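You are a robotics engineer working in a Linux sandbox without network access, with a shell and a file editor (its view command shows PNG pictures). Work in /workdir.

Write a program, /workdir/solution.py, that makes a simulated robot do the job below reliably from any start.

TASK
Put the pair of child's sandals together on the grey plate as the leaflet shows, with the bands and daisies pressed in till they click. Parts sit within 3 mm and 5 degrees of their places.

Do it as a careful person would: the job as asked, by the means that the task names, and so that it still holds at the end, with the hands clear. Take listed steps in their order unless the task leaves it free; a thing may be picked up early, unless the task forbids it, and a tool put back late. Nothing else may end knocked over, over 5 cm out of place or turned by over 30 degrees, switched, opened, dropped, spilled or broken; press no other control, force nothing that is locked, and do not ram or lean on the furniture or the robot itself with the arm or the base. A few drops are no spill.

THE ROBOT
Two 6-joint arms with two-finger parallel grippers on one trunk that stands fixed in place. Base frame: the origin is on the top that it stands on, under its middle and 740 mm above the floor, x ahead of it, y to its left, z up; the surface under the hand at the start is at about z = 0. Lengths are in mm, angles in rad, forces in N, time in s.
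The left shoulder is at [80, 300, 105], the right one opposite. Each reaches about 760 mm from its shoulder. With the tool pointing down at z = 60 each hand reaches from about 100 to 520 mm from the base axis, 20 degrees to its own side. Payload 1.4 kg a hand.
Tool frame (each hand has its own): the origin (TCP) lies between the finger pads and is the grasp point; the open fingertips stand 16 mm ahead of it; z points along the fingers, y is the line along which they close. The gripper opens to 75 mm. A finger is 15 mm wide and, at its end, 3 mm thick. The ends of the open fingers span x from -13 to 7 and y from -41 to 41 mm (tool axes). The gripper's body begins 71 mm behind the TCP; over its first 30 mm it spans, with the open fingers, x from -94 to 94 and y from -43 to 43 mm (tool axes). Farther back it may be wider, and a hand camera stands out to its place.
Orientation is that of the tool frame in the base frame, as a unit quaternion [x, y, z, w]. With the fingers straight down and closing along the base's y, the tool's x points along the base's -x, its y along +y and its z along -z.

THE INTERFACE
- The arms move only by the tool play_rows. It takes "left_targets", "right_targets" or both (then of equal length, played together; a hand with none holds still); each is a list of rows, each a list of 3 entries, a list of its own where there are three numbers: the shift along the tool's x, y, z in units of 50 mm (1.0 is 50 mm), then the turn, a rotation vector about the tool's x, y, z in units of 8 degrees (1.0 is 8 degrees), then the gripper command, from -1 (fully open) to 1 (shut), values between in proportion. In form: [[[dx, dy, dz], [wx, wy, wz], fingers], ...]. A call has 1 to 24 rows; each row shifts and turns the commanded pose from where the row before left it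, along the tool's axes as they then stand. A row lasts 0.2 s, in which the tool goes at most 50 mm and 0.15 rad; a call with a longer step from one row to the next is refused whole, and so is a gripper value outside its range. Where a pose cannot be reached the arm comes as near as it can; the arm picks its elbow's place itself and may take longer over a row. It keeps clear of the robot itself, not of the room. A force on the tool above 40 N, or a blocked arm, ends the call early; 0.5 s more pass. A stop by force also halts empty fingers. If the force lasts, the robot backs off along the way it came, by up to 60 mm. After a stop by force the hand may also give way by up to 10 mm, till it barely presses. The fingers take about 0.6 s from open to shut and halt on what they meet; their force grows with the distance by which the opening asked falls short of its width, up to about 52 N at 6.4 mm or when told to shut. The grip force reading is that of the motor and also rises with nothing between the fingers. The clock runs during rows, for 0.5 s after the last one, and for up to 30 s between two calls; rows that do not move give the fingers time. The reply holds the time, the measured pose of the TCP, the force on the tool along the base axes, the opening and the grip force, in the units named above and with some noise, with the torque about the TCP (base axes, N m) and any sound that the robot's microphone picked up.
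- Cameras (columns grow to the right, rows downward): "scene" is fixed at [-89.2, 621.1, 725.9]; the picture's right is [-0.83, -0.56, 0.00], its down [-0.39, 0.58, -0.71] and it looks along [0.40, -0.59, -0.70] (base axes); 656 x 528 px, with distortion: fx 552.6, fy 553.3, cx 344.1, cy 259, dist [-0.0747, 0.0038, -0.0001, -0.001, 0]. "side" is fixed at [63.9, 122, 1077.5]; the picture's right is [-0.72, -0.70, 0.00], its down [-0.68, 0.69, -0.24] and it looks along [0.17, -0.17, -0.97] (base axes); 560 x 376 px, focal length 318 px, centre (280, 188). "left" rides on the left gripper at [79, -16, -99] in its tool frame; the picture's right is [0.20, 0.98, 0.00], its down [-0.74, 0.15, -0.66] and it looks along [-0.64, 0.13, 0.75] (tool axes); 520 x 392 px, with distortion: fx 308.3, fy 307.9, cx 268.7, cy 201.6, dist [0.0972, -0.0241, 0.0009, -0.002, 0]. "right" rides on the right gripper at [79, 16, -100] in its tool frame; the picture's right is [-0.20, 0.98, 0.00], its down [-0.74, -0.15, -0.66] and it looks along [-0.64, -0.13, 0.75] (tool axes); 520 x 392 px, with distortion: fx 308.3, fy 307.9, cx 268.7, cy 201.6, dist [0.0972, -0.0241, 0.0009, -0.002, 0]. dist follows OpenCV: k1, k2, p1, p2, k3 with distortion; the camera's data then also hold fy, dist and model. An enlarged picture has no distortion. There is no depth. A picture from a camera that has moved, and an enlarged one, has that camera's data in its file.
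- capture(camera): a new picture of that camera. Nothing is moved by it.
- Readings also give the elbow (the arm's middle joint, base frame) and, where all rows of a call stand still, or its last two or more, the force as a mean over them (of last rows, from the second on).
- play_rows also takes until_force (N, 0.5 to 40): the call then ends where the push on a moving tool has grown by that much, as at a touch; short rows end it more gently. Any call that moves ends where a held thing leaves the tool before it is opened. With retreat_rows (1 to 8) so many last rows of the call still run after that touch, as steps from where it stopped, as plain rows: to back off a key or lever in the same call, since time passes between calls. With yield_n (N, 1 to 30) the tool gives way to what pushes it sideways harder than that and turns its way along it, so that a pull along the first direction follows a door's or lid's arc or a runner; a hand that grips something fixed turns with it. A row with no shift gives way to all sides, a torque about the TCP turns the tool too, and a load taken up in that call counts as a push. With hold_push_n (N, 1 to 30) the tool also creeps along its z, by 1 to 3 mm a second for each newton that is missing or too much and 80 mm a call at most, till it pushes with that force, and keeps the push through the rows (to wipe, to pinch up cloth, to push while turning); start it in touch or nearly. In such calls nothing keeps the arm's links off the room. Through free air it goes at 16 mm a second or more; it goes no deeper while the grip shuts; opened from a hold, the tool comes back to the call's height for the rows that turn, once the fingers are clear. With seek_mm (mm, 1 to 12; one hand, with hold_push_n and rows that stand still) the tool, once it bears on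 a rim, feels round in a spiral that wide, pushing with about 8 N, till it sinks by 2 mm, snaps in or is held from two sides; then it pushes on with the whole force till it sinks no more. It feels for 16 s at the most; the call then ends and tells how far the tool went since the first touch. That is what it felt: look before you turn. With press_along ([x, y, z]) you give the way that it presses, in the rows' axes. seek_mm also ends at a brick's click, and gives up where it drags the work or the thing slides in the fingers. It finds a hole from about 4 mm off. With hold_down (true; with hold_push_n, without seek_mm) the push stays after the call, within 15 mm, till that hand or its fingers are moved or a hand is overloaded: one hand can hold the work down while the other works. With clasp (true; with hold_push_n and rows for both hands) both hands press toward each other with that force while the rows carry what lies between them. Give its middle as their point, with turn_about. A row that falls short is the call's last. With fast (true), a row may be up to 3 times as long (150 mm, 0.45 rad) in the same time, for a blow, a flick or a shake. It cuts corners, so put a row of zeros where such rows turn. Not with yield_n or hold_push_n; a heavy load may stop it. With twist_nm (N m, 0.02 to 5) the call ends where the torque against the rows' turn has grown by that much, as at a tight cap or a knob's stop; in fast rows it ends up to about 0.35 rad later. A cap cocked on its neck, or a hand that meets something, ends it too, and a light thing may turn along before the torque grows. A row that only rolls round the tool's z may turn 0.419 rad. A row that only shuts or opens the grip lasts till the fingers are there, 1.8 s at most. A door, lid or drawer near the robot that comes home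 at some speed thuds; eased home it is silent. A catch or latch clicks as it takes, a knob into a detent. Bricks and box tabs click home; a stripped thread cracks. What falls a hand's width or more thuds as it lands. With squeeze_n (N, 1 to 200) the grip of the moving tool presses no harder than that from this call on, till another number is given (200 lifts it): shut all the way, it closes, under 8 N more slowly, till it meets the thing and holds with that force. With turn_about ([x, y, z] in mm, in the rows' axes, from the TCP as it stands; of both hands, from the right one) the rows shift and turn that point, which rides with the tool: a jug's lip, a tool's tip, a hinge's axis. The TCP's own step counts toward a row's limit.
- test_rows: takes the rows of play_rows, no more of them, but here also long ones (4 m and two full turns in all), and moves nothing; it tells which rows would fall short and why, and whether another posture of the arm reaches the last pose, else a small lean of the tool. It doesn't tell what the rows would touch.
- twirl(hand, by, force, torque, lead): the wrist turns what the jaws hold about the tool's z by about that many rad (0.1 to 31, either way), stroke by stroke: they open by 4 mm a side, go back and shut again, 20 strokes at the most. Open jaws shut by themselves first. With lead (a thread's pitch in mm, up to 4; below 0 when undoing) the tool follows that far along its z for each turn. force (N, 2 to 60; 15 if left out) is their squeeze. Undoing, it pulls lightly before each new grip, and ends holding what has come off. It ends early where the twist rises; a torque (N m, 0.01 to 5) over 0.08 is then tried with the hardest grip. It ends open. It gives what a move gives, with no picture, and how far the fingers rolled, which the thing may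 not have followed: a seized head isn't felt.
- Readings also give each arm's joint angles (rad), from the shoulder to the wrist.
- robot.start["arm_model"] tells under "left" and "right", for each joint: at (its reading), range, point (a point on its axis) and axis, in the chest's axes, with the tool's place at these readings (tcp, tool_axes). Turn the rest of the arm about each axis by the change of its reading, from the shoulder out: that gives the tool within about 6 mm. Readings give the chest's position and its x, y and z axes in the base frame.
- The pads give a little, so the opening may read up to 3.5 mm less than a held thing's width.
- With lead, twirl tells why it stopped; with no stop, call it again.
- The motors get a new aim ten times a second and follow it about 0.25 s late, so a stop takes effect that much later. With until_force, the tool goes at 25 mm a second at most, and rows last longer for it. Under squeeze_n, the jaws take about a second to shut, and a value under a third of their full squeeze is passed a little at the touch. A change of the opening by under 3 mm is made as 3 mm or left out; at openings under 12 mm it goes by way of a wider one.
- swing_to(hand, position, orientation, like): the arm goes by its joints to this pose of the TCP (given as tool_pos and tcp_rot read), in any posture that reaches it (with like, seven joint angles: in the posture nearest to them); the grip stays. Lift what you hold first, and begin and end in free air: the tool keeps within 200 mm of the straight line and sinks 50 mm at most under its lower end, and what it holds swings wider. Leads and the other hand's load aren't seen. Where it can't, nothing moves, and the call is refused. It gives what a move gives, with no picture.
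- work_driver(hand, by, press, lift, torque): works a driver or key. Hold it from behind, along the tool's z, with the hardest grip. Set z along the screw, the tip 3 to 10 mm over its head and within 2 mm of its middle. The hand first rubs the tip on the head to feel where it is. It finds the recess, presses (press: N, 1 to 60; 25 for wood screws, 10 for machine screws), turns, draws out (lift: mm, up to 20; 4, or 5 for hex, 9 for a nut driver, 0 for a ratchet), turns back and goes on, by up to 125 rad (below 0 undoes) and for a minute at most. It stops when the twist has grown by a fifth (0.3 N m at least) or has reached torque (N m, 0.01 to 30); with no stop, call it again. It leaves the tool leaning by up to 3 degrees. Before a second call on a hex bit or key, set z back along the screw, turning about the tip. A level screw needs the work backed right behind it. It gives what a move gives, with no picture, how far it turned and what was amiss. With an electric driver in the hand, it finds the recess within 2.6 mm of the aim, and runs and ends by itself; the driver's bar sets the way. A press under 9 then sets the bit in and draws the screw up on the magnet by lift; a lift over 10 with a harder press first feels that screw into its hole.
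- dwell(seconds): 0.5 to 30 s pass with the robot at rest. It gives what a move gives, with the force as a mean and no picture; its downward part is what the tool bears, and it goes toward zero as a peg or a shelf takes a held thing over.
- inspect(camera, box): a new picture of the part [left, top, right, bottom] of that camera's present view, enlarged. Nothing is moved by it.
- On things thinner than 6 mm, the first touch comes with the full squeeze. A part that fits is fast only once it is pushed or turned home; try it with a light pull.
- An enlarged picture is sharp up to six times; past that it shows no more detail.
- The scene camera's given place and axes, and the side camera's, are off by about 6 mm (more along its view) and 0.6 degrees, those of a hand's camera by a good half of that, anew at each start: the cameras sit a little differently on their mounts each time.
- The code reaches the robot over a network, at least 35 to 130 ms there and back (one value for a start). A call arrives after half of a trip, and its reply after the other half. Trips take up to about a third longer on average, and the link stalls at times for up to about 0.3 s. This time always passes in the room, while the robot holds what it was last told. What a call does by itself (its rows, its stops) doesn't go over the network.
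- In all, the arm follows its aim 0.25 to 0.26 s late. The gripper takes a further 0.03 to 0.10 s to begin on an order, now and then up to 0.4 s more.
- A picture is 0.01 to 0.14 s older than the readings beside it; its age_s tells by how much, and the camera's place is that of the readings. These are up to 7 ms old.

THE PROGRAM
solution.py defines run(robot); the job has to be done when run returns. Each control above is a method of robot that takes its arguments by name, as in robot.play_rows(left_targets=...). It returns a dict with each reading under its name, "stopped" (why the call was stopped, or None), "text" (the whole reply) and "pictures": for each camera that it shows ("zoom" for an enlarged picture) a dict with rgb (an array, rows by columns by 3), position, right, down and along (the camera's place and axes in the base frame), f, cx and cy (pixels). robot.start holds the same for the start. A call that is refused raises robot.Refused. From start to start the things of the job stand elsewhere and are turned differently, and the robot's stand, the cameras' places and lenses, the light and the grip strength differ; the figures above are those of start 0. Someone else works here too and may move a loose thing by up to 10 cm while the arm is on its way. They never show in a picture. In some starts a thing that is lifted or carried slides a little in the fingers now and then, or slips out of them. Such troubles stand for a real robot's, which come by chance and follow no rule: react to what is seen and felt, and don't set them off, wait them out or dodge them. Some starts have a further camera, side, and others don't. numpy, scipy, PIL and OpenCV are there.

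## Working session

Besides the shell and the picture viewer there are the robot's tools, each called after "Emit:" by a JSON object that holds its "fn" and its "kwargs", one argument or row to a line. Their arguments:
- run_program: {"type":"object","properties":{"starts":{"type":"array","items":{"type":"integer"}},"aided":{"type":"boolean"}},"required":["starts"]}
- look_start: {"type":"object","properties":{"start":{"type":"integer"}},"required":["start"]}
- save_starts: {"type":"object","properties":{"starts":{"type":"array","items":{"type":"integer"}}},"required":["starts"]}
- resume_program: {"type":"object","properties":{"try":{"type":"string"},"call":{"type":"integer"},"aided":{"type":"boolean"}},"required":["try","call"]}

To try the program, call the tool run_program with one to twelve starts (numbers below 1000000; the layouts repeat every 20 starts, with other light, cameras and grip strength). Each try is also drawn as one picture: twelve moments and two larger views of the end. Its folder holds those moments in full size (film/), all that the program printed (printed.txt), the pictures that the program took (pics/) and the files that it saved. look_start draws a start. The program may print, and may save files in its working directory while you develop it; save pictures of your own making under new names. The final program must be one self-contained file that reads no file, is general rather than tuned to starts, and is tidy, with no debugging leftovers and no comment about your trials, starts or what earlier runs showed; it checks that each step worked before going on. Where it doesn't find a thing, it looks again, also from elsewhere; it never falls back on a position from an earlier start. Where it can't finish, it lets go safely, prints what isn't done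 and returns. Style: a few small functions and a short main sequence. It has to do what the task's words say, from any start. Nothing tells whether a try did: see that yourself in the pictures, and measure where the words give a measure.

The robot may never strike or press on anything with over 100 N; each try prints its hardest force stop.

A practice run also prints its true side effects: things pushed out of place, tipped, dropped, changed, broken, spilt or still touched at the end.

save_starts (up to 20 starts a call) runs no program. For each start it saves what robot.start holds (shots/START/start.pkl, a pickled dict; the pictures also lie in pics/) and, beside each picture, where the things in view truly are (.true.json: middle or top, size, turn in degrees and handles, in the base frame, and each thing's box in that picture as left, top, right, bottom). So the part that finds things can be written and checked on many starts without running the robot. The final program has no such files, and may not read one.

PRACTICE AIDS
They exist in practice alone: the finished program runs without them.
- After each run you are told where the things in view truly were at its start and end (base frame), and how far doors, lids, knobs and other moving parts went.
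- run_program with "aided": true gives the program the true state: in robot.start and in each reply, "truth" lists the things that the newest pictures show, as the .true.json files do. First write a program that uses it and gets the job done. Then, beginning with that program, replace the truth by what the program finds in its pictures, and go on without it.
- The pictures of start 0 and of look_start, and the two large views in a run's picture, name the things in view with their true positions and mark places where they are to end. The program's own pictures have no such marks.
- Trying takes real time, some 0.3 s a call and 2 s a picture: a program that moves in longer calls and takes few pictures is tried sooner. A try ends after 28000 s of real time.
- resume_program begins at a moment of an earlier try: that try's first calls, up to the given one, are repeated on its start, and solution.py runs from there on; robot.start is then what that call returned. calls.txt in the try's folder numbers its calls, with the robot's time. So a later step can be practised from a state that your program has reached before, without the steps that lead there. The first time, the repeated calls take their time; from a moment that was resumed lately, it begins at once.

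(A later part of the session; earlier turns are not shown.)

View /workdir/pics/m2.png

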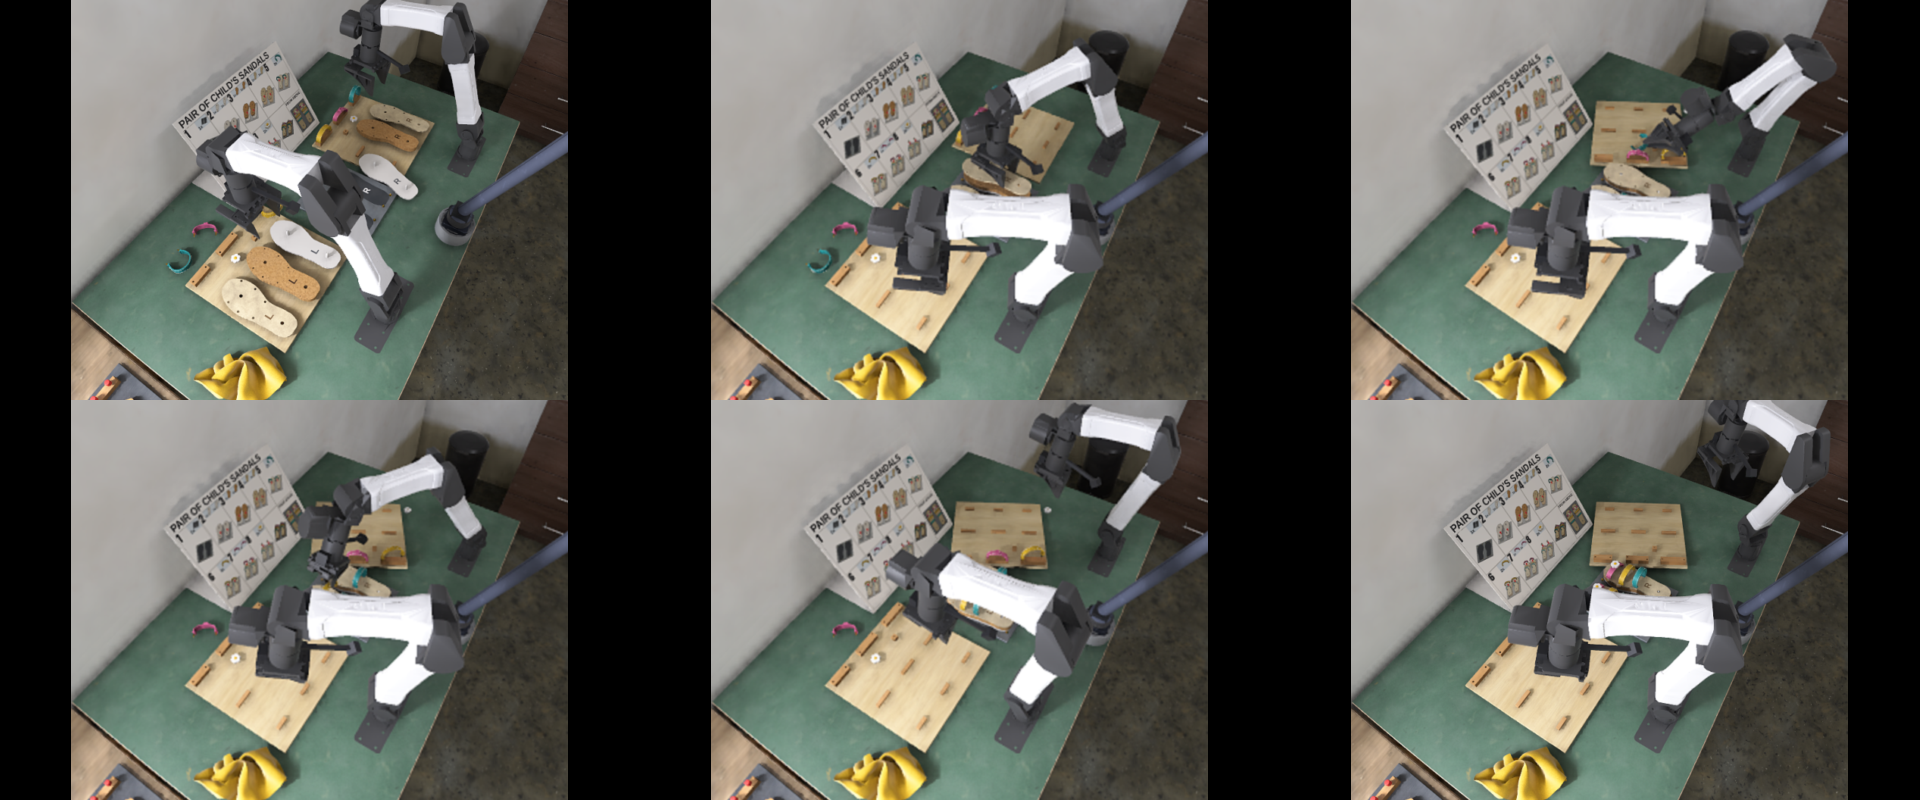

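```bash
cd /workdir; wc -l src/*.py; cat src/i_plan.py
```

```text
   136 src/a_kin.py
   220 src/b_shapes.py
   389 src/c_vision.py
   189 src/d_find.py
   128 src/e_robot.py
   105 src/f_scene.py
    91 src/g_survey.py
   145 src/h_room.py
   198 src/i_plan.py
   170 src/j_hands.py
   233 src/k_job.py
    33 src/l_main.py
  2037 total


# ---------------------------------------------------------------- choosing how to hold a part

STAND_OFF = 35
SYMMETRY = {'daisy': 6, **dict.fromkeys(BANDS, 2), **dict.fromkeys(SOLES, 1)}
ENTRY = {'tread': 8, 'cork': 19, 'footbed': 5, 'daisy': DAISY_PEG, **dict.fromkeys(BANDS, PEG_LENGTH)}
PARTED = {'instep': 10, 'middle': 10, 'toe': 6, 'daisy': 0}
UP = np.array([0, 0, 1.])
SKEWS = [(shift(z=12) @ nudge((0, 0, 0, x, 0, z)) @ shift(z=-12), cost)
         for turns, cost in (([(0, 0)], 0), (circle(.22, 8), 1.6), (circle(.45, 12), 5)) for x, z in turns]


def grips(kind, side):
    """Where fingers may close on a part: place, closing axis, approach, depth in the hand, width, opening, cost, fit for pressing."""
    if kind in SOLES:
        closing, lowest = (-.1 * SIDE[side], 1, 0), {'tread': .7, 'cork': 3, 'footbed': -1}[kind]
        for x, rise in itertools.product((-34, -46), (0, 1.5, 3)):
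            yield (x, SIDE[side] * (6.6 + .1 * x), lowest + rise), closing, -UP, TIP, 55.7, 71, .4 * rise - .005 * x, True
    elif kind == 'daisy':
        for k, (depth, opening, cost) in itertools.product(range(6), ((11, 38, 0), (13, 38, .3), (13.5, 32, 2))):
            yield UP * DAISY_THICKNESS / 2, turn('z', k * np.pi / 6)[:3, 0], -UP, depth, DAISY_WIDTH, opening, cost + .2 * (k % 2), True
    else:
        line, normals = arch(kind, side, 13)
        across = np.cross((line[-1] - line[0]), UP)
        for place, normal in zip(line[1:-1], normals[1:-1]):
            for depth, opening, cost in ((7, 31, .4), (11, 31, .65), (12.5, 24, 2)):
                yield place, across, -normal, depth, BAND_WIDTH, opening, cost + .03 * abs(place[1]), abs(place[1]) < 12
            for depth, opening, cost in ((11, 21, .55), (14, 21, .7), (17, 15, 3)):
                yield place, normal, (1, 0, 0), depth, BAND_WALL, opening, cost, False


def in_the_way(points, width, opening):
    """Whether points, given in the tool's frame, lie where the fingers come in or close."""
    x, y, z = np.moveaxis(points, -1, 0)
    front, back, thick = [np.interp(z, FINGER[::-1, 0], FINGER[::-1, k]) for k in (1, 2, 4)]
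    beside = (abs(y) > max(width / 2 + 1.8, 6.5)) & (abs(y) < opening / 2 + thick + 2.5)
    return ((beside & (z < TIP + 1.5) & (x < front + 1.5) & (x > back - 1.5)) | (z < -55)).any(-1)


class Grasps:
    """All ways to hold a part: the tool's poses in the part's frame, with the openings to come and to leave with."""

    def __init__(self, body):
        leans = np.arange(-24, 25, 8) if body.kind in SOLES else np.arange(-180, 180, 15)
        turns = (turn('y', leans * DEGREE)[:, None] @ turn('z', np.array([0, np.pi]))).reshape(-1, 4, 4)
        found = []
        for place, closing, approach, depth, width, opening, cost, presses in grips(body.kind, body.side):
            y = unit(np.array(closing, float))
            x = unit(np.cross(y, approach))
            poses = frame(np.c_[x, y, np.cross(x, y)], place) @ turns @ shift(z=-depth)
            for T, points in zip(poses, apply(inv(poses), some(body.shape.cloud, 500))):
                if body.kind not in BANDS or not in_the_way(points, width, opening):
                    stand_off = max(STAND_OFF, TIP + 12 - points[abs(points[:, 0] + 5) < 22, 2].min())
                    found.append((T, shift(z=-stand_off), width, opening, cost, presses, place))
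        self.poses, self.back, self.widths, self.openings, self.costs, self.presses, self.places = map(np.array, zip(*found))
        self.before, self.releases = self.poses @ self.back, np.maximum(self.openings - 5, self.widths + 6)


def difficulty(arm, relief, poses, openings, rise, steepest, reserve=.06, before=None):
    """What speaks against tool poses, from which the tool also has to draw back and to rise; infinite if much."""
    ways = [arm.angles(T) for T in (poses, poses @ shift(z=-STAND_OFF) if before is None else before, shift(z=rise) @ poses)]
    spare, tilt = np.min([arm.slack(angles) for angles in ways], 0), np.arccos(np.clip(-poses[:, 2, 2], -1, 1))
    costs = np.full(len(poses), np.inf)
    for opening in np.unique(openings):
        i = np.flatnonzero((spare > reserve) & (tilt < steepest * DEGREE) & (openings == opening) & ~folded(arm.side, ways[0]))
        for angles in ways[:2]:
            i = i[clear_of([relief], arm_balls(arm, angles[i], opening))]
        tips = gripper_balls(arm.side, poses[i], opening)[0][0]
        narrow = sum((tips[..., 2] < relief.under(tips, radius)).any(-1) for radius in (3, 5))
        stretched = ramp(np.min([angles[i, 2] for angles in ways], 0), .9, .45) ** 2
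        costs[i] = (tilt[i] / (.7 * steepest * DEGREE)) ** 2 + .04 / spare[i] + .5 * narrow + 2.5 * stretched
    return costs


class Planner:
    """Finds the grasps by which one part gets from where it is into its place; after each setback, somewhat other ones."""

    def __init__(self, rig, body, goal, relief, setbacks):
        self.arms, self.body, self.relief, self.grasps, self.setbacks = rig.arms, body, relief, Grasps(body), setbacks
        self.goals = goal @ turn('z', np.arange(SYMMETRY[body.kind]) * 2 * np.pi / SYMMETRY[body.kind])
        usable = np.flatnonzero(self.grasps.presses)
        self.fitting = {side: np.full(len(self.grasps.poses), np.inf) for side in SIDE}
        for side in SIDE:
            self.fitting[side][usable] = self.fit_costs(side, self.grasps.poses[usable], usable).min(0)

    def fit_costs(self, side, poses, i, raised=2, steepest=46, reserve=.08):
        """For each of the part's equal places, what speaks against setting it in with these grasps."""
        limits = self.grasps.releases[i], ENTRY[self.body.kind] + 25, steepest, reserve
        return np.array([difficulty(self.arms[side], self.relief, shift(z=raised) @ goal @ poses, *limits)
                         for goal in self.goals]) + self.grasps.costs[i]

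    def pick_costs(self, side, T, skew=np.eye(4)):
        grasps, poses = self.grasps, T @ self.grasps.poses @ skew
        return difficulty(self.arms[side], self.relief, poses, grasps.openings, 30, 85, before=poses @ grasps.back) + grasps.costs

    def nearest_goal(self, side, held, i):
        """Which of the equal places suits a part that is held so, or None."""
        costs = self.fit_costs(side, held[None], [i], 4, 58, .03)[:, 0]
        return int(costs.argmin()) if self.grasps.presses[i] and np.isfinite(costs.min()) else None

    def meeting(self, giver, held, i, j):
        """A pose of the part in free air at which the other hand can take it with grasp j, or None."""
        random, n = np.random.default_rng(self.setbacks), 2500
        poses = frame(Rotation.random(n, random).as_matrix(), random.uniform((220, -100, 120), (400, 100, 230), (n, 3)))
        giving, taking = self.arms[giver], self.arms[other(giver)]
        ways = [(arm, arm.angles(poses @ G), self.grasps.openings[k]) for arm, G, k in (
            (giving, held, i), (giving, held @ shift(z=-STAND_OFF), i), (taking, self.grasps.poses[j], j), (taking, self.grasps.before[j], j))]
        spare = np.min([arm.slack(angles) for arm, angles, _ in ways], 0)
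        against_white = (poses @ self.grasps.poses[j] @ taking.mount.T)[:, 2, 2] * (self.body.kind == 'daisy')
        for k in np.argsort(poses[:, 2, 3] / 600 - np.minimum(spare, .35) + .1 * against_white)[:12]:
            balls = [arm_balls(arm, angles[k:k + 1], opening) for arm, angles, opening in ways]
            if (spare[k] > .1 and not any(folded(arm.side, angles[k]) for arm, angles, _ in ways)
                    and all(clear_of([self.relief], groups, 12)[0] for groups in balls)
                    and clear_of([Balls((centres[0], radius) for centres, radius in balls[0])], balls[2])[0]):
                return poses[k]
        return None

    def takeovers(self, giver, held, i, costs, tries):
        """The grasps of the other hand, the cheapest first, that leave room for the giving one, each with a meeting."""
        grasps, taker = self.grasps, other(giver)
        giving = Balls(gripper_balls(giver, held, grasps.openings[i]) + gripper_balls(giver, held, grasps.widths[i]))
        facing = grasps.poses[:, :3, 2] @ held[:3, 2]
        apart = (facing < .5) & ((length(grasps.places - grasps.places[i]) > 16) | (self.body.kind == 'daisy'))
        order = np.flatnonzero(apart & np.isfinite(costs))
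        order = order[np.argsort(costs[order] + np.random.default_rng(self.setbacks).random(len(order)) * bool(self.setbacks))]
        for room, j in itertools.product((1, -1), order[:tries]):
            way = (grasps.poses[[j]], grasps.widths[j]), (between(grasps.before[j], grasps.poses[j], 4), grasps.openings[j])
            if all(clear_of([giving], gripper_balls(taker, *stage), room).all() for stage in way):
                meeting = self.meeting(giver, held, i, j)
                if meeting is not None:
                    yield j, meeting

    def handover(self, giver, held, i, twice=True):
        """The other hand's grasp and the meeting, on the way to a grasp that sets the part in; or None."""
        taker = other(giver)
        for step in self.takeovers(giver, held, i, self.fitting[taker], 40):
            return step
        away = np.random.default_rng(0).random(len(self.grasps.costs)) + self.grasps.presses * (self.body.kind in BANDS)
        for j, meeting in itertools.islice(self.takeovers(giver, held, i, away, 200 * twice), 12):
            if self.handover(taker, self.grasps.poses[j], j, False):
                return j, meeting
        return None

    def pick(self, shunned=()):
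        """The hand and the grasp to pick the part up with, and how much askew to come if there is no room to come straight."""
        sole, T = self.body.kind in SOLES, self.body.pose.T
        costs = {side: np.array([self.pick_costs(side, T, skew) + cost for skew, cost in SKEWS[:1 if sole else None]]) for side in SIDE}
        for side, i in shunned:
            costs[side] += 2 * (length(self.grasps.poses[:, :3, 3] - self.grasps.poses[i, :3, 3]) < 6)
        picks = sorted((cost + min(self.fitting[side][i], 4 + 4 * sole), side, i)
                       for side in SIDE for i, cost in enumerate(costs[side].min(0)) if np.isfinite(cost))
        if not picks:
            raise Trouble('no grasp reaches it')
        side, i = next(((side, i) for twice, (_, side, i) in itertools.product((False, True), picks[:80])
                        if sole or np.isfinite(self.fitting[side][i]) or self.handover(side, self.grasps.poses[i], i, twice)), picks[0][1:])
        return side, i, SKEWS[costs[side][:, i].argmin()][0]

    def pressing(self):
        """The hand to push the part down with, and its pose around the crown.

        A loose band leans over if the soft wrist swerves. So the wrist belongs right over the fingertips,
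        and these side by side across the band."""
        grid = itertools.product(range(-24, 25, 2), (0, -3, 3, -7, 7, -12, 12, -18, 18), range(0, 360, 30))
        sideways, forward, roll = np.array(list(grid)).T * DEGREE
        leans = frame(self.goals[0, :3, :3]) @ turn('y', forward) @ turn('x', np.pi + sideways) @ turn('z', roll)
        touches = leans @ shift(x=np.clip(50 * leans[:, 2, 0], -5, 5), z=-TIP)
        crown, options = apply(self.body.pose.T, self.body.shape.crown), []
        for side, arm in self.arms.items():
            poses = shift(*crown) @ touches
            wrists = (arm.base() @ links(side, np.nan_to_num(arm.angles(poses)))[3])[:, :2, 3]
            costs = difficulty(arm, self.relief, poses, np.full(len(poses), PARTED[self.body.kind]), 30, 35)
            costs += length(wrists - crown[:2]) / 15 + 8 * abs(forward) + 2 * abs(np.cos(roll))
            options.append((costs.min() + length(crown - arm.foot[:3, 3]) / 300, side, touches[costs.argmin()]))
        cost, side, touch = min(options)
        if np.isinf(cost):
            raise Trouble('no hand reaches it')
        return side, touch

    def resting_place(self, side, held, i):
        """A low pose on an even spot at which to put the part down, if possible so that it can then be set in."""
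        random, n, sole = np.random.default_rng(self.setbacks), 6000, self.body.kind in SOLES
        spins = turn('z', random.uniform(0, 2 * np.pi, (2, n)))
        lying = np.eye(4) if sole else turn('y', np.pi - random.uniform(0, 1, n)) @ spins[1] @ frame(held[:3, :3].T)
        poses = shift(*random.uniform((150, -330), (430, 330), (n, 2)).T) @ spins[0] @ lying
        points = apply(poses, some(self.body.shape.cloud, 150))
        ground, height = self.relief.under(points, 5 if sole else 20), points[..., 2].mean(1) - points[..., 2].min(1)
        poses[:, 2, 3] += (ground - points[..., 2]).max(1)
        uneven = ground.max(1) - ground.mean(1) + 2 * np.maximum(ground.max(1) - 17, 0) + .3 * height
        order = np.argsort(uneven + 99 * (self.arms[side].slack(self.arms[side].angles(poses @ held)) < .06))[:400]
        costs = difficulty(self.arms[side], self.relief, shift(z=2) @ poses[order] @ held, self.grasps.openings[[i] * 400], 40, 85)
        poses = poses[order[np.isfinite(costs)]]
        for T in poses[:150]:
            if any(np.isfinite(self.pick_costs(hand, shift(z=1) @ T) + self.fitting[hand]).any() for hand in SIDE):
                return T
        if not len(poses):
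            raise Trouble('there is no room to put it down')
        return poses[0]
```

```bash
cd /workdir; cat src/j_hands.py
```

```text
# ---------------------------------------------------------------- moves and looks that mind the whole table

PARKED = np.array([-.5, -.3, 1.9, 1.4, 1.57, 0])
STEADY, LYING, HELD = spread((3, 3, .8), (.3, .3, 1.5)), spread(4, 4), spread(2.5, 3)
AROUND = np.vstack([np.eye(3), -np.eye(3)])


class Hands:
    """The two hands, with what they hold and what they have to keep clear of."""

    def __init__(self, rig, scene):
        self.rig, self.scene = rig, scene

    def load(self, side):
        return next((body for body in self.scene.others() if body.holder == side), None)

    def pose_of(self, body):
        return body.origin(self.rig.postures)

    def eye(self, side):
        return (self.rig.tool(side) @ self.rig.arms[side].mount.T)[:3, 3]

    def arm_at(self, side, T, load=None):
        return Balls(arm_balls(self.rig.arms[side], self.rig.arms[side].angles(T), self.rig.opening(side), load))

    def obstacles(self, side):
        away = other(side)
        return [Relief(self.scene.others()), self.arm_at(away, self.rig.tool(away), self.load(away))]

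    def go(self, side, T, step=15):
        stopped = self.rig.go(side, T, step)
        if stopped:
            raise Trouble(stopped)

    def lift(self, side, height):
        """Raises a hand straight up, and by the shoulder alone where that is out of reach."""
        T = shift(z=height) @ self.rig.tool(side)
        stopped = self.rig.go(side, T, 8)
        if stopped == OUT_OF_REACH:
            stopped = self.rig.swing(side, [self.rig.postures[side].angles() - (0, (T - self.rig.tool(side))[2, 3] / 450, 0, 0, 0, 0)])
        if stopped:
            raise Trouble(stopped)

    def try_travel(self, side, angles, obstacles):
        """Moves an arm to joint angles if there is a free way; tells whether there was one."""
        posture = self.rig.postures[side]
        way = free_way(posture.arm, posture.angles(), angles, obstacles, posture.opening, self.load(side))
        stopped = way and self.rig.swing(side, way)
        dbg_way(side, way)  #D
        if stopped:
            raise Trouble(stopped)
        return bool(way)

    def travel(self, side, angles):
        if length(angles - self.rig.postures[side].angles()) > .06 and not self.try_travel(side, angles, self.obstacles(side)):
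            self.lift(side, 25)
            if not self.try_travel(side, angles, self.obstacles(side)):
                raise Trouble('there is no free way')

    def bring(self, side, T):
        self.travel(side, self.rig.arms[side].angles(T))

    def observe(self, side, points, distances, other_eyes, screens=(), avoided=()):
        """Brings a hand's camera to where it sees the points; tells whether there is such a place."""
        posture, obstacles, leaflet = self.rig.postures[side], self.obstacles(side), self.scene.bodies['leaflet', None]
        backdrop = Balls([(apply(leaflet.pose.T, leaflet.shape.cloud), 6)])
        if posture.opening < 70:
            self.rig.set_fingers(side, 75)
        for farther in (1, 1.25, 1.6):
            places = vantage(posture.arm, posture.angles(), points, [*obstacles, *screens, *avoided],
                             [obstacles[0], *screens], backdrop, np.multiply(distances, farther), other_eyes)
            if any(self.try_travel(side, angles, obstacles) for angles in itertools.islice(places, 4)):
                return True
        return False

    def pictures(self, sides, body, margin):
        points = apply(self.pose_of(body), some(body.shape.cloud, 100))
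        return [self.rig.look(side, (points[:, None] + margin * AROUND).reshape(-1, 3)) for side in sides]

    def refine(self, views, body, beneath, sure):
        """Fits a body and the work beneath it to pictures; returns the share and the number of its edges that agree."""
        unknowns = [one.pose for one in [body, *beneath[:1]]]
        for pose, certainty in zip(unknowns, (sure, STEADY)):
            pose.set(pose.T, certainty)
        dbg_record(self, views, body, beneath, sure)  #D
        before = [one.origin(views[0].postures) for one in [body, *beneath]]  #D
        sightings = track(self.scene.watch(views, [body, *beneath]), unknowns + plays(views), (6, 4, 2.5, 1.5, 1))
        dbg_refine(views, [body, *beneath], before, sightings)  #D
        return support(sightings, body)

    def look_at(self, body, sides, beneath=(), sure=HELD):
        """Corrects a body's pose from new pictures, also where it has slid a little."""
        views, expected = self.pictures(sides, body, 25 if beneath else 12), body.pose.T
        share, count = self.refine(views, body, beneath, sure)
        if share < .7:
            new_share, new_count, T = self.scene.fit_near(body, views, expected)
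            if new_share > max(share + .1, .6) and new_count > count:
                body.pose.T = T
                share, count = self.refine(views, body, beneath, sure)
        if share < .45:
            body.pose.T = expected
            raise Trouble('it is not where it should be')

    def is_turned_over(self, daisy, side):
        """Whether a near look shows that a daisy lies the other way up; its pose is then corrected."""
        views = self.pictures([side], daisy, 12)
        (share, _, _), (other_share, _, T) = [self.scene.best_fit(daisy, views, [daisy.pose.T @ way]) for way in (np.eye(4), TURNED_OVER)]
        if other_share < max(share + .13, .7):
            return False
        daisy.pose.T = T
        return True

    def let_go(self, side, opening):
        """Opens the fingers and draws them back."""
        body = self.load(side)
        if body:
            body.pose, body.holder, body.local = Pose(self.pose_of(body), HELD), None, np.eye(4)
        self.rig.set_fingers(side, opening)
        self.rig.go(side, self.rig.tool(side) @ shift(z=-STAND_OFF))

    def take(self, side, body, grasps, i, cameras, skew=np.eye(4)):
        """Comes to a grasp in stages, with a look before each, and shuts the fingers."""
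        rig, width, outside = self.rig, grasps.widths[i], self.rig.tool(side)
        try:
            for sure, short, step in ((LYING, 16, 12), (HELD, 0, 9)):
                self.look_at(body, cameras, sure=sure)
                aim = self.pose_of(body) @ grasps.poses[i] @ skew @ shift(z=-short)
                stopped = rig.go(side, aim, step, until_force=12)
            for _ in range(2):
                if not stopped and body.kind not in SOLES and length((aim - rig.tool(side))[:3, 3]) > 1.3:
                    dbg('  closing', werr(rig.tool(side), aim))  #D
                    stopped = rig.go(side, aim, until_force=8)
            dbg('closed in', werr(rig.tool(side), aim), rig.reply['stopped'])  #D
            rig.set_fingers(side, 0, squeeze_n=12 if body.kind in SOLES else 30)
            dbg('grip', side, 'width', rig.opening(side), 'for', width, 'force', rig.reply[side + '_grip_force'])  #D
            if not self.feels(side, width, 2 if body.holder and width > BAND_WALL else 8):
                raise Trouble('the fingers missed it')
        except Trouble:
            rig.set_fingers(side, grasps.openings[i])
            rig.go(side, outside)
            raise
        body.holder, body.grasp, body.pose = side, i, Pose(inv(grasps.poses[i]), HELD)
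        if body.kind == 'tread':
            squash = np.clip(rig.opening(side) / (width + 1), .85, 1)
            body.local = grasps.poses[i] @ np.diag([1, squash, 1, 1]) @ body.pose.T

    def feels(self, side, width, excess=8):
        return max(width - 12, .4 * width) < self.rig.opening(side) < width + excess

    def park(self, *sides):
        for side in sides:
            self.travel(side, PARKED)

    def search(self, body):
        """Looks for a body around where it was, and then all over the table."""
        place, views, eyes = np.r_[body.pose.T[:2, 3], 20], [], []
        unknown = Balls([(place + at_height(circle(60, 8), 0), 60)])
        for side in sorted(SIDE, key=lambda side: -SIDE[side] * place[1]):
            self.park(other(side))
            for _ in range(3):
                if self.observe(side, place + at_height(circle(100), 20), (250, 350), eyes, avoided=[unknown]):
                    views.append(self.rig.look(side))
                    eyes.append(self.eye(side))
            if views and self.scene.find(body, views):
                return
        self.park(*SIDE)
        if not self.scene.find(body, look_round(self.rig)):
            raise Trouble('it is nowhere to be seen')
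```

```bash
cd /workdir; cat src/k_job.py src/l_main.py
```

```text
# ---------------------------------------------------------------- the steps of the job

PROUD = {'daisy': 3.7, **dict.fromkeys(BANDS, 5), **dict.fromkeys(SOLES, 2.5)}
BASES = {'tread': 'plate', 'cork': 'tread', 'footbed': 'cork', 'daisy': 'toe', **dict.fromkeys(BANDS, 'footbed')}


class Part:
    """One part on its way into its place."""

    def __init__(self, hands, kind, side):
        self.hands, self.rig, self.scene = hands, hands.rig, hands.scene
        self.body, self.plate = self.scene.bodies[kind, side], self.scene.bodies['plate', None]
        self.base = self.scene.bodies.get((BASES[kind], side), self.plate)
        self.clicks_before, self.shunned, self.plan, self.turned, self.pressed = np.inf, [], None, np.eye(4), 0
        self.setbacks = 0

    def goal(self):
        kind, side = self.body.kind, self.body.side
        across = peg_places(kind, side).mean(0) if kind in BANDS else (0, SIDE[side] * SOLE_OFFSET * (kind == 'tread'))
        return self.base.where() @ shift(*across, {**THICKNESS, 'toe': SOCKET_TOP, 'plate': 0}[self.base.kind])

    def beneath(self):
        """The bodies of the work by which the part's place is seen."""
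        work = [one for one in self.scene.others(self.body) if one.pose is self.plate.pose]
        covered = [(BASES[one.kind], one.side) for one in work if one.kind in SOLES]
        return [one for one in work if (one.kind, one.side) not in covered and (self.body.kind in SOLES or one.side == self.body.side)]

    def miss(self):
        """How far the part's holes or pegs are at the most beside their places, and how far above them."""
        marks = self.body.shape.marks
        off = apply(inv(self.goal() @ self.turned) @ self.hands.pose_of(self.body), marks) - marks
        return length(off[:, :2]).max(), off[:, 2].max()

    def clicked(self):
        return self.body.kind not in SOLES and self.rig.clicks > self.clicks_before

    def is_in(self):
        beside, above = self.miss()
        return self.clicked() or (beside < 2.8 and -2.5 < above < PROUD[self.body.kind])

    def is_home(self):
        return not self.body.holder and (self.is_in() if self.body.kind in SOLES else self.clicked())

    def hinders(self, part):
        """How much of another part, or of its place, lies under this one."""
        points = apply(np.array([part.body.pose.T, part.goal()]), part.body.shape.cloud)
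        return Relief([self.body]).hits(points, FINE).mean()

    def pick(self):
        hands, body, grasps = self.hands, self.body, self.plan.grasps
        side, i, skew = self.plan.pick(self.shunned)
        dbg('pick', body.kind, body.side, side, grasps.places[i], grasps.widths[i], 'tilt', np.degrees(np.arccos(-(body.pose.T @ grasps.poses[i])[2, 2])).round(), 'at', mmdeg(body.pose.T).round(), 'skew', mmdeg(skew)[3:], 'cost', grasps.costs[i])  #D
        self.shunned.append((side, i))
        hands.park(other(side))
        self.rig.set_fingers(side, grasps.openings[i])
        hands.bring(side, body.pose.T @ grasps.poses[i] @ skew @ grasps.back[i])
        if body.kind == 'daisy' and hands.is_turned_over(body, side):
            return
        hands.take(side, body, grasps, i, [side], skew)
        hands.lift(side, 30)
        hands.look_at(body, [side], sure=spread(4, 8))

    def hand_over(self, j, meeting):
        hands, body, grasps = self.hands, self.body, self.plan.grasps
        giver, taker, opening = body.holder, other(body.holder), grasps.openings[body.grasp]
        dbg('hand over', grasps.places[j], grasps.widths[j], mmdeg(meeting).round())  #D
        hands.park(taker)
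        hands.bring(giver, meeting @ inv(body.pose.T))
        self.rig.set_fingers(taker, grasps.openings[j])
        hands.bring(taker, hands.pose_of(body) @ grasps.before[j])
        hands.take(taker, body, grasps, j, [giver, taker])
        hands.let_go(giver, opening)
        hands.look_at(body, [giver, taker], sure=spread(4, 8))

    def put_down(self):
        hands, body, side = self.hands, self.body, self.body.holder
        tool = self.plan.resting_place(side, inv(body.pose.T), body.grasp) @ inv(body.pose.T)
        dbg('put down', mmdeg(tool @ body.pose.T).round())  #D
        hands.park(other(side))
        hands.bring(side, shift(z=35) @ tool)
        self.rig.go(side, shift(z=-5) @ tool, 3, until_force=8)
        hands.let_go(side, self.plan.grasps.openings[body.grasp])
        if body.kind not in SOLES:
            hands.search(body)

    def tool_at(self, height):
        return self.goal() @ self.turned @ shift(z=height) @ inv(self.body.pose.T)

    def hover(self):
        """Brings the part over its place and the other hand's camera beside it; returns the cameras that see it."""
        hands, body, side, entry = self.hands, self.body, self.body.holder, ENTRY[self.body.kind]
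        hands.park(other(side))
        hands.bring(side, self.tool_at(entry + 24))
        points = apply(self.goal() @ self.turned @ shift(z=entry), some(body.shape.cloud, 60))
        low, *later = [hands.arm_at(side, T) for T in (self.tool_at(entry), self.tool_at(0), self.tool_at(0) @ shift(z=-STAND_OFF))]
        distances = 165 + .6 * body.shape.radius, 320
        return [side] + [other(side)] * hands.observe(other(side), points, distances, [hands.eye(side)], [low], later)

    def line_up(self, cameras, heights):
        """Brings the part just over its place in stages, with a look before each."""
        hands, body, entry = self.hands, self.body, ENTRY[self.body.kind]
        for height in heights:
            hands.look_at(body, cameras, self.beneath())
            dbg_miss(self)  #D
            hands.go(body.holder, self.tool_at(entry + height))
        for _ in range(3):
            if self.miss()[0] > 1:
                dbg_miss(self)  #D
                hands.go(body.holder, self.tool_at(entry + heights[-1]))

    def lower(self, cameras, aside):
        """Lowers the part, at first only so far that it cannot jam; tells whether it went in."""
        body, entry, self.clicks_before = self.body, ENTRY[self.body.kind], self.rig.clicks
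        for height, step in [(entry - 6.5, 10)] * (entry > 8) + [(-4, 6)]:
            self.rig.go(body.holder, shift(*aside) @ self.tool_at(height), step, until_force=11)
            dbg('in', self.rig.reply['stopped'] and self.rig.reply['stopped'][:17], self.rig.reply.get('heard'))  #D
            dbg_miss(self)  #D
            if self.clicked():
                return True
            self.hands.look_at(body, cameras, self.beneath())
            dbg_miss(self)  #D
            if height > 0 and self.miss()[1] > height + 3.5:
                return False
        return self.is_in()

    def press(self):
        """Pushes the part down with the fingertips till it clicks: each time harder, and against the way that it leaned."""
        hands, body = self.hands, self.body
        side, touch = self.plan.pressing()
        way = way_of_giving(side, self.rig.arms[side].angles(shift(*apply(body.pose.T, body.shape.crown)) @ touch))

        def tips_at(height):
            return shift(*apply(body.pose.T, body.shape.crown) + (height * way if height < 5 else height * UP)) @ touch

        hands.park(other(side))
        self.rig.set_fingers(side, PARTED[body.kind], squeeze_n=12)
        hands.bring(side, tips_at(30))
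        self.pressed, against = self.pressed + 1, np.zeros(2)
        for force in (20, 22, 25, 28):
            for height in (12, 4):
                hands.look_at(body, [side], self.beneath(), spread(1, 1.5))
                hands.go(side, tips_at(height))
            dbg('over', werr(self.rig.tool(side), tips_at(4)), self.rig.reply[side + '_ft_force'])  #D
            self.rig.go(side, shift(*against) @ tips_at(-26), 1.5, until_force=force)
            against -= .8 * np.clip((self.rig.tool(side) - tips_at(0))[:2, 3], -8, 8)
            dbg('press', side, way, self.rig.opening(side), force, self.rig.reply['stopped'] and self.rig.reply['stopped'][:17], self.rig.reply.get('heard'), werr(self.rig.tool(side), tips_at(0)), self.rig.reply[side + '_ft_force'])  #D
            self.rig.go(side, tips_at(25))
            if self.clicked():
                break
        hands.look_at(body, [side], self.beneath())
        dbg_miss(self)  #D

    def set_in(self):
        hands, body, side = self.hands, self.body, self.body.holder
        cameras = self.hover()
        for attempt, aside in enumerate([(0, 0), (0, 0), *circle(1.3, 4)]):
            self.line_up(cameras, (9, 3, 3)[attempt > 0:])
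            if self.lower(cameras, aside):
                hands.let_go(side, self.plan.grasps.releases[body.grasp])
                hands.look_at(body, cameras, self.beneath())
                dbg_miss(self)  #D
                return
            hands.lift(side, ENTRY[body.kind] + 12 - self.miss()[1])
            if self.plan.nearest_goal(side, inv(body.pose.T), body.grasp) is None:
                return
        self.put_down()

    def advance(self):
        """Takes the next step that the part's state calls for."""
        body = self.body
        self.plan = Planner(self.rig, body, self.goal(), Relief(self.scene.others(body)), self.setbacks)
        if not body.holder:
            ready = body.kind not in SOLES and self.is_in() and self.pressed < 2 * len(self.shunned)
            return self.press() if ready else self.pick()
        hold = body.holder, inv(body.pose.T), body.grasp
        k = self.plan.nearest_goal(*hold)
        if k is not None:
            self.turned = inv(self.plan.goals[0]) @ self.plan.goals[k]
            return self.set_in()
        step = body.kind not in SOLES and self.plan.handover(*hold)
        return self.hand_over(*step) if step else self.put_down()

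    def regain(self):
        """Finds out where the part is after a step has failed."""
        hands, body, side = self.hands, self.body, self.body.holder
        if side:
            self.rig.set_fingers(side, 0)
            if hands.feels(side, self.plan.grasps.widths[body.grasp]):
                return self.find_in_hand()
            hands.let_go(side, 40)
            body.pose.T[2, 3] = UNSEEN
        hands.search(body)

    def find_in_hand(self):
        hands, body, side = self.hands, self.body, self.body.holder
        hands.park(other(side))
        hands.lift(side, np.clip(140 - self.rig.tool(side)[2, 3], 0, 40))
        place = apply(self.rig.tool(side), (0, 0, 15))
        seen = hands.observe(other(side), place + 25 * AROUND, (150, 250), [hands.eye(side)], [hands.arm_at(side, self.rig.tool(side))])
        cameras = [side] + [other(side)] * seen
        try:
            hands.look_at(body, cameras, sure=spread(6, 12))
        except Trouble:
            self.put_down()

    def assemble(self):
        """Works on the part till it is home."""
        failed, reason, self.clicks_before = 0, 'it would not go home', self.rig.clicks
        for _ in range(36):
            try:
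                self.regain() if failed else self.advance()
                failed = 0
            except Exception as error:
                failed, reason, self.setbacks = failed + 1, error, self.setbacks + 1
                dbg_error(error)  #D
                dbg('TROUBLE', error, self.rig.reply.get('heard'))  #D
            if self.is_home() and (self.clicked() or not failed):
                return self.join()
            if failed > 4:
                break
        if self.body.holder:
            with contextlib.suppress(Trouble):
                self.put_down()
        raise Trouble(f'the {self.body.side} {self.body.kind} could not be set in: {reason}')

    def join(self):
        """From now on the part moves with the plate."""
        goal = self.goal()
        off = six(inv(goal) @ self.hands.pose_of(self.body)) * (1, 1, 0, 0, 0, 1) * (self.body.kind in SOLES)
        self.body.local = inv(self.plate.pose.T) @ goal @ nudge(off)
        self.body.pose, self.body.holder = self.plate.pose, None


def in_order(hands):
    """The parts in the leaflet's order; of a pair, first the one that lies in the other's way."""
    for kind in ORDER:
        first, second = [Part(hands, kind, side) for side in SIDE]
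        yield from (first, second) if first.hinders(second) >= second.hinders(first) else (second, first)


def withdraw(hands):
    """Takes both hands away from the work; what one still holds is first lowered till it rests."""
    for side in SIDE:
        with contextlib.suppress(Trouble):
            if hands.load(side):
                hands.rig.go(side, shift(z=-hands.rig.tool(side)[2, 3]) @ hands.rig.tool(side), 4, until_force=8)
                hands.let_go(side, 75)
            hands.park(side)


def run(robot):
    rig, hands, to_do = Rig(robot), None, list(itertools.product(ORDER, SIDE))
    try:
        hands = Hands(rig, survey(rig))
        for part in in_order(hands):
            dbg_part(part)  #D
            part.assemble()
            to_do.remove((part.body.kind, part.body.side))
        print('Both sandals are put together.')
    except Exception as error:
        dbg_error(error)  #D
        print(f'Stopped: {error}. Not done:', ', '.join(f'{side} {kind}' for kind, side in to_do))
    if hands:
        withdraw(hands)
```

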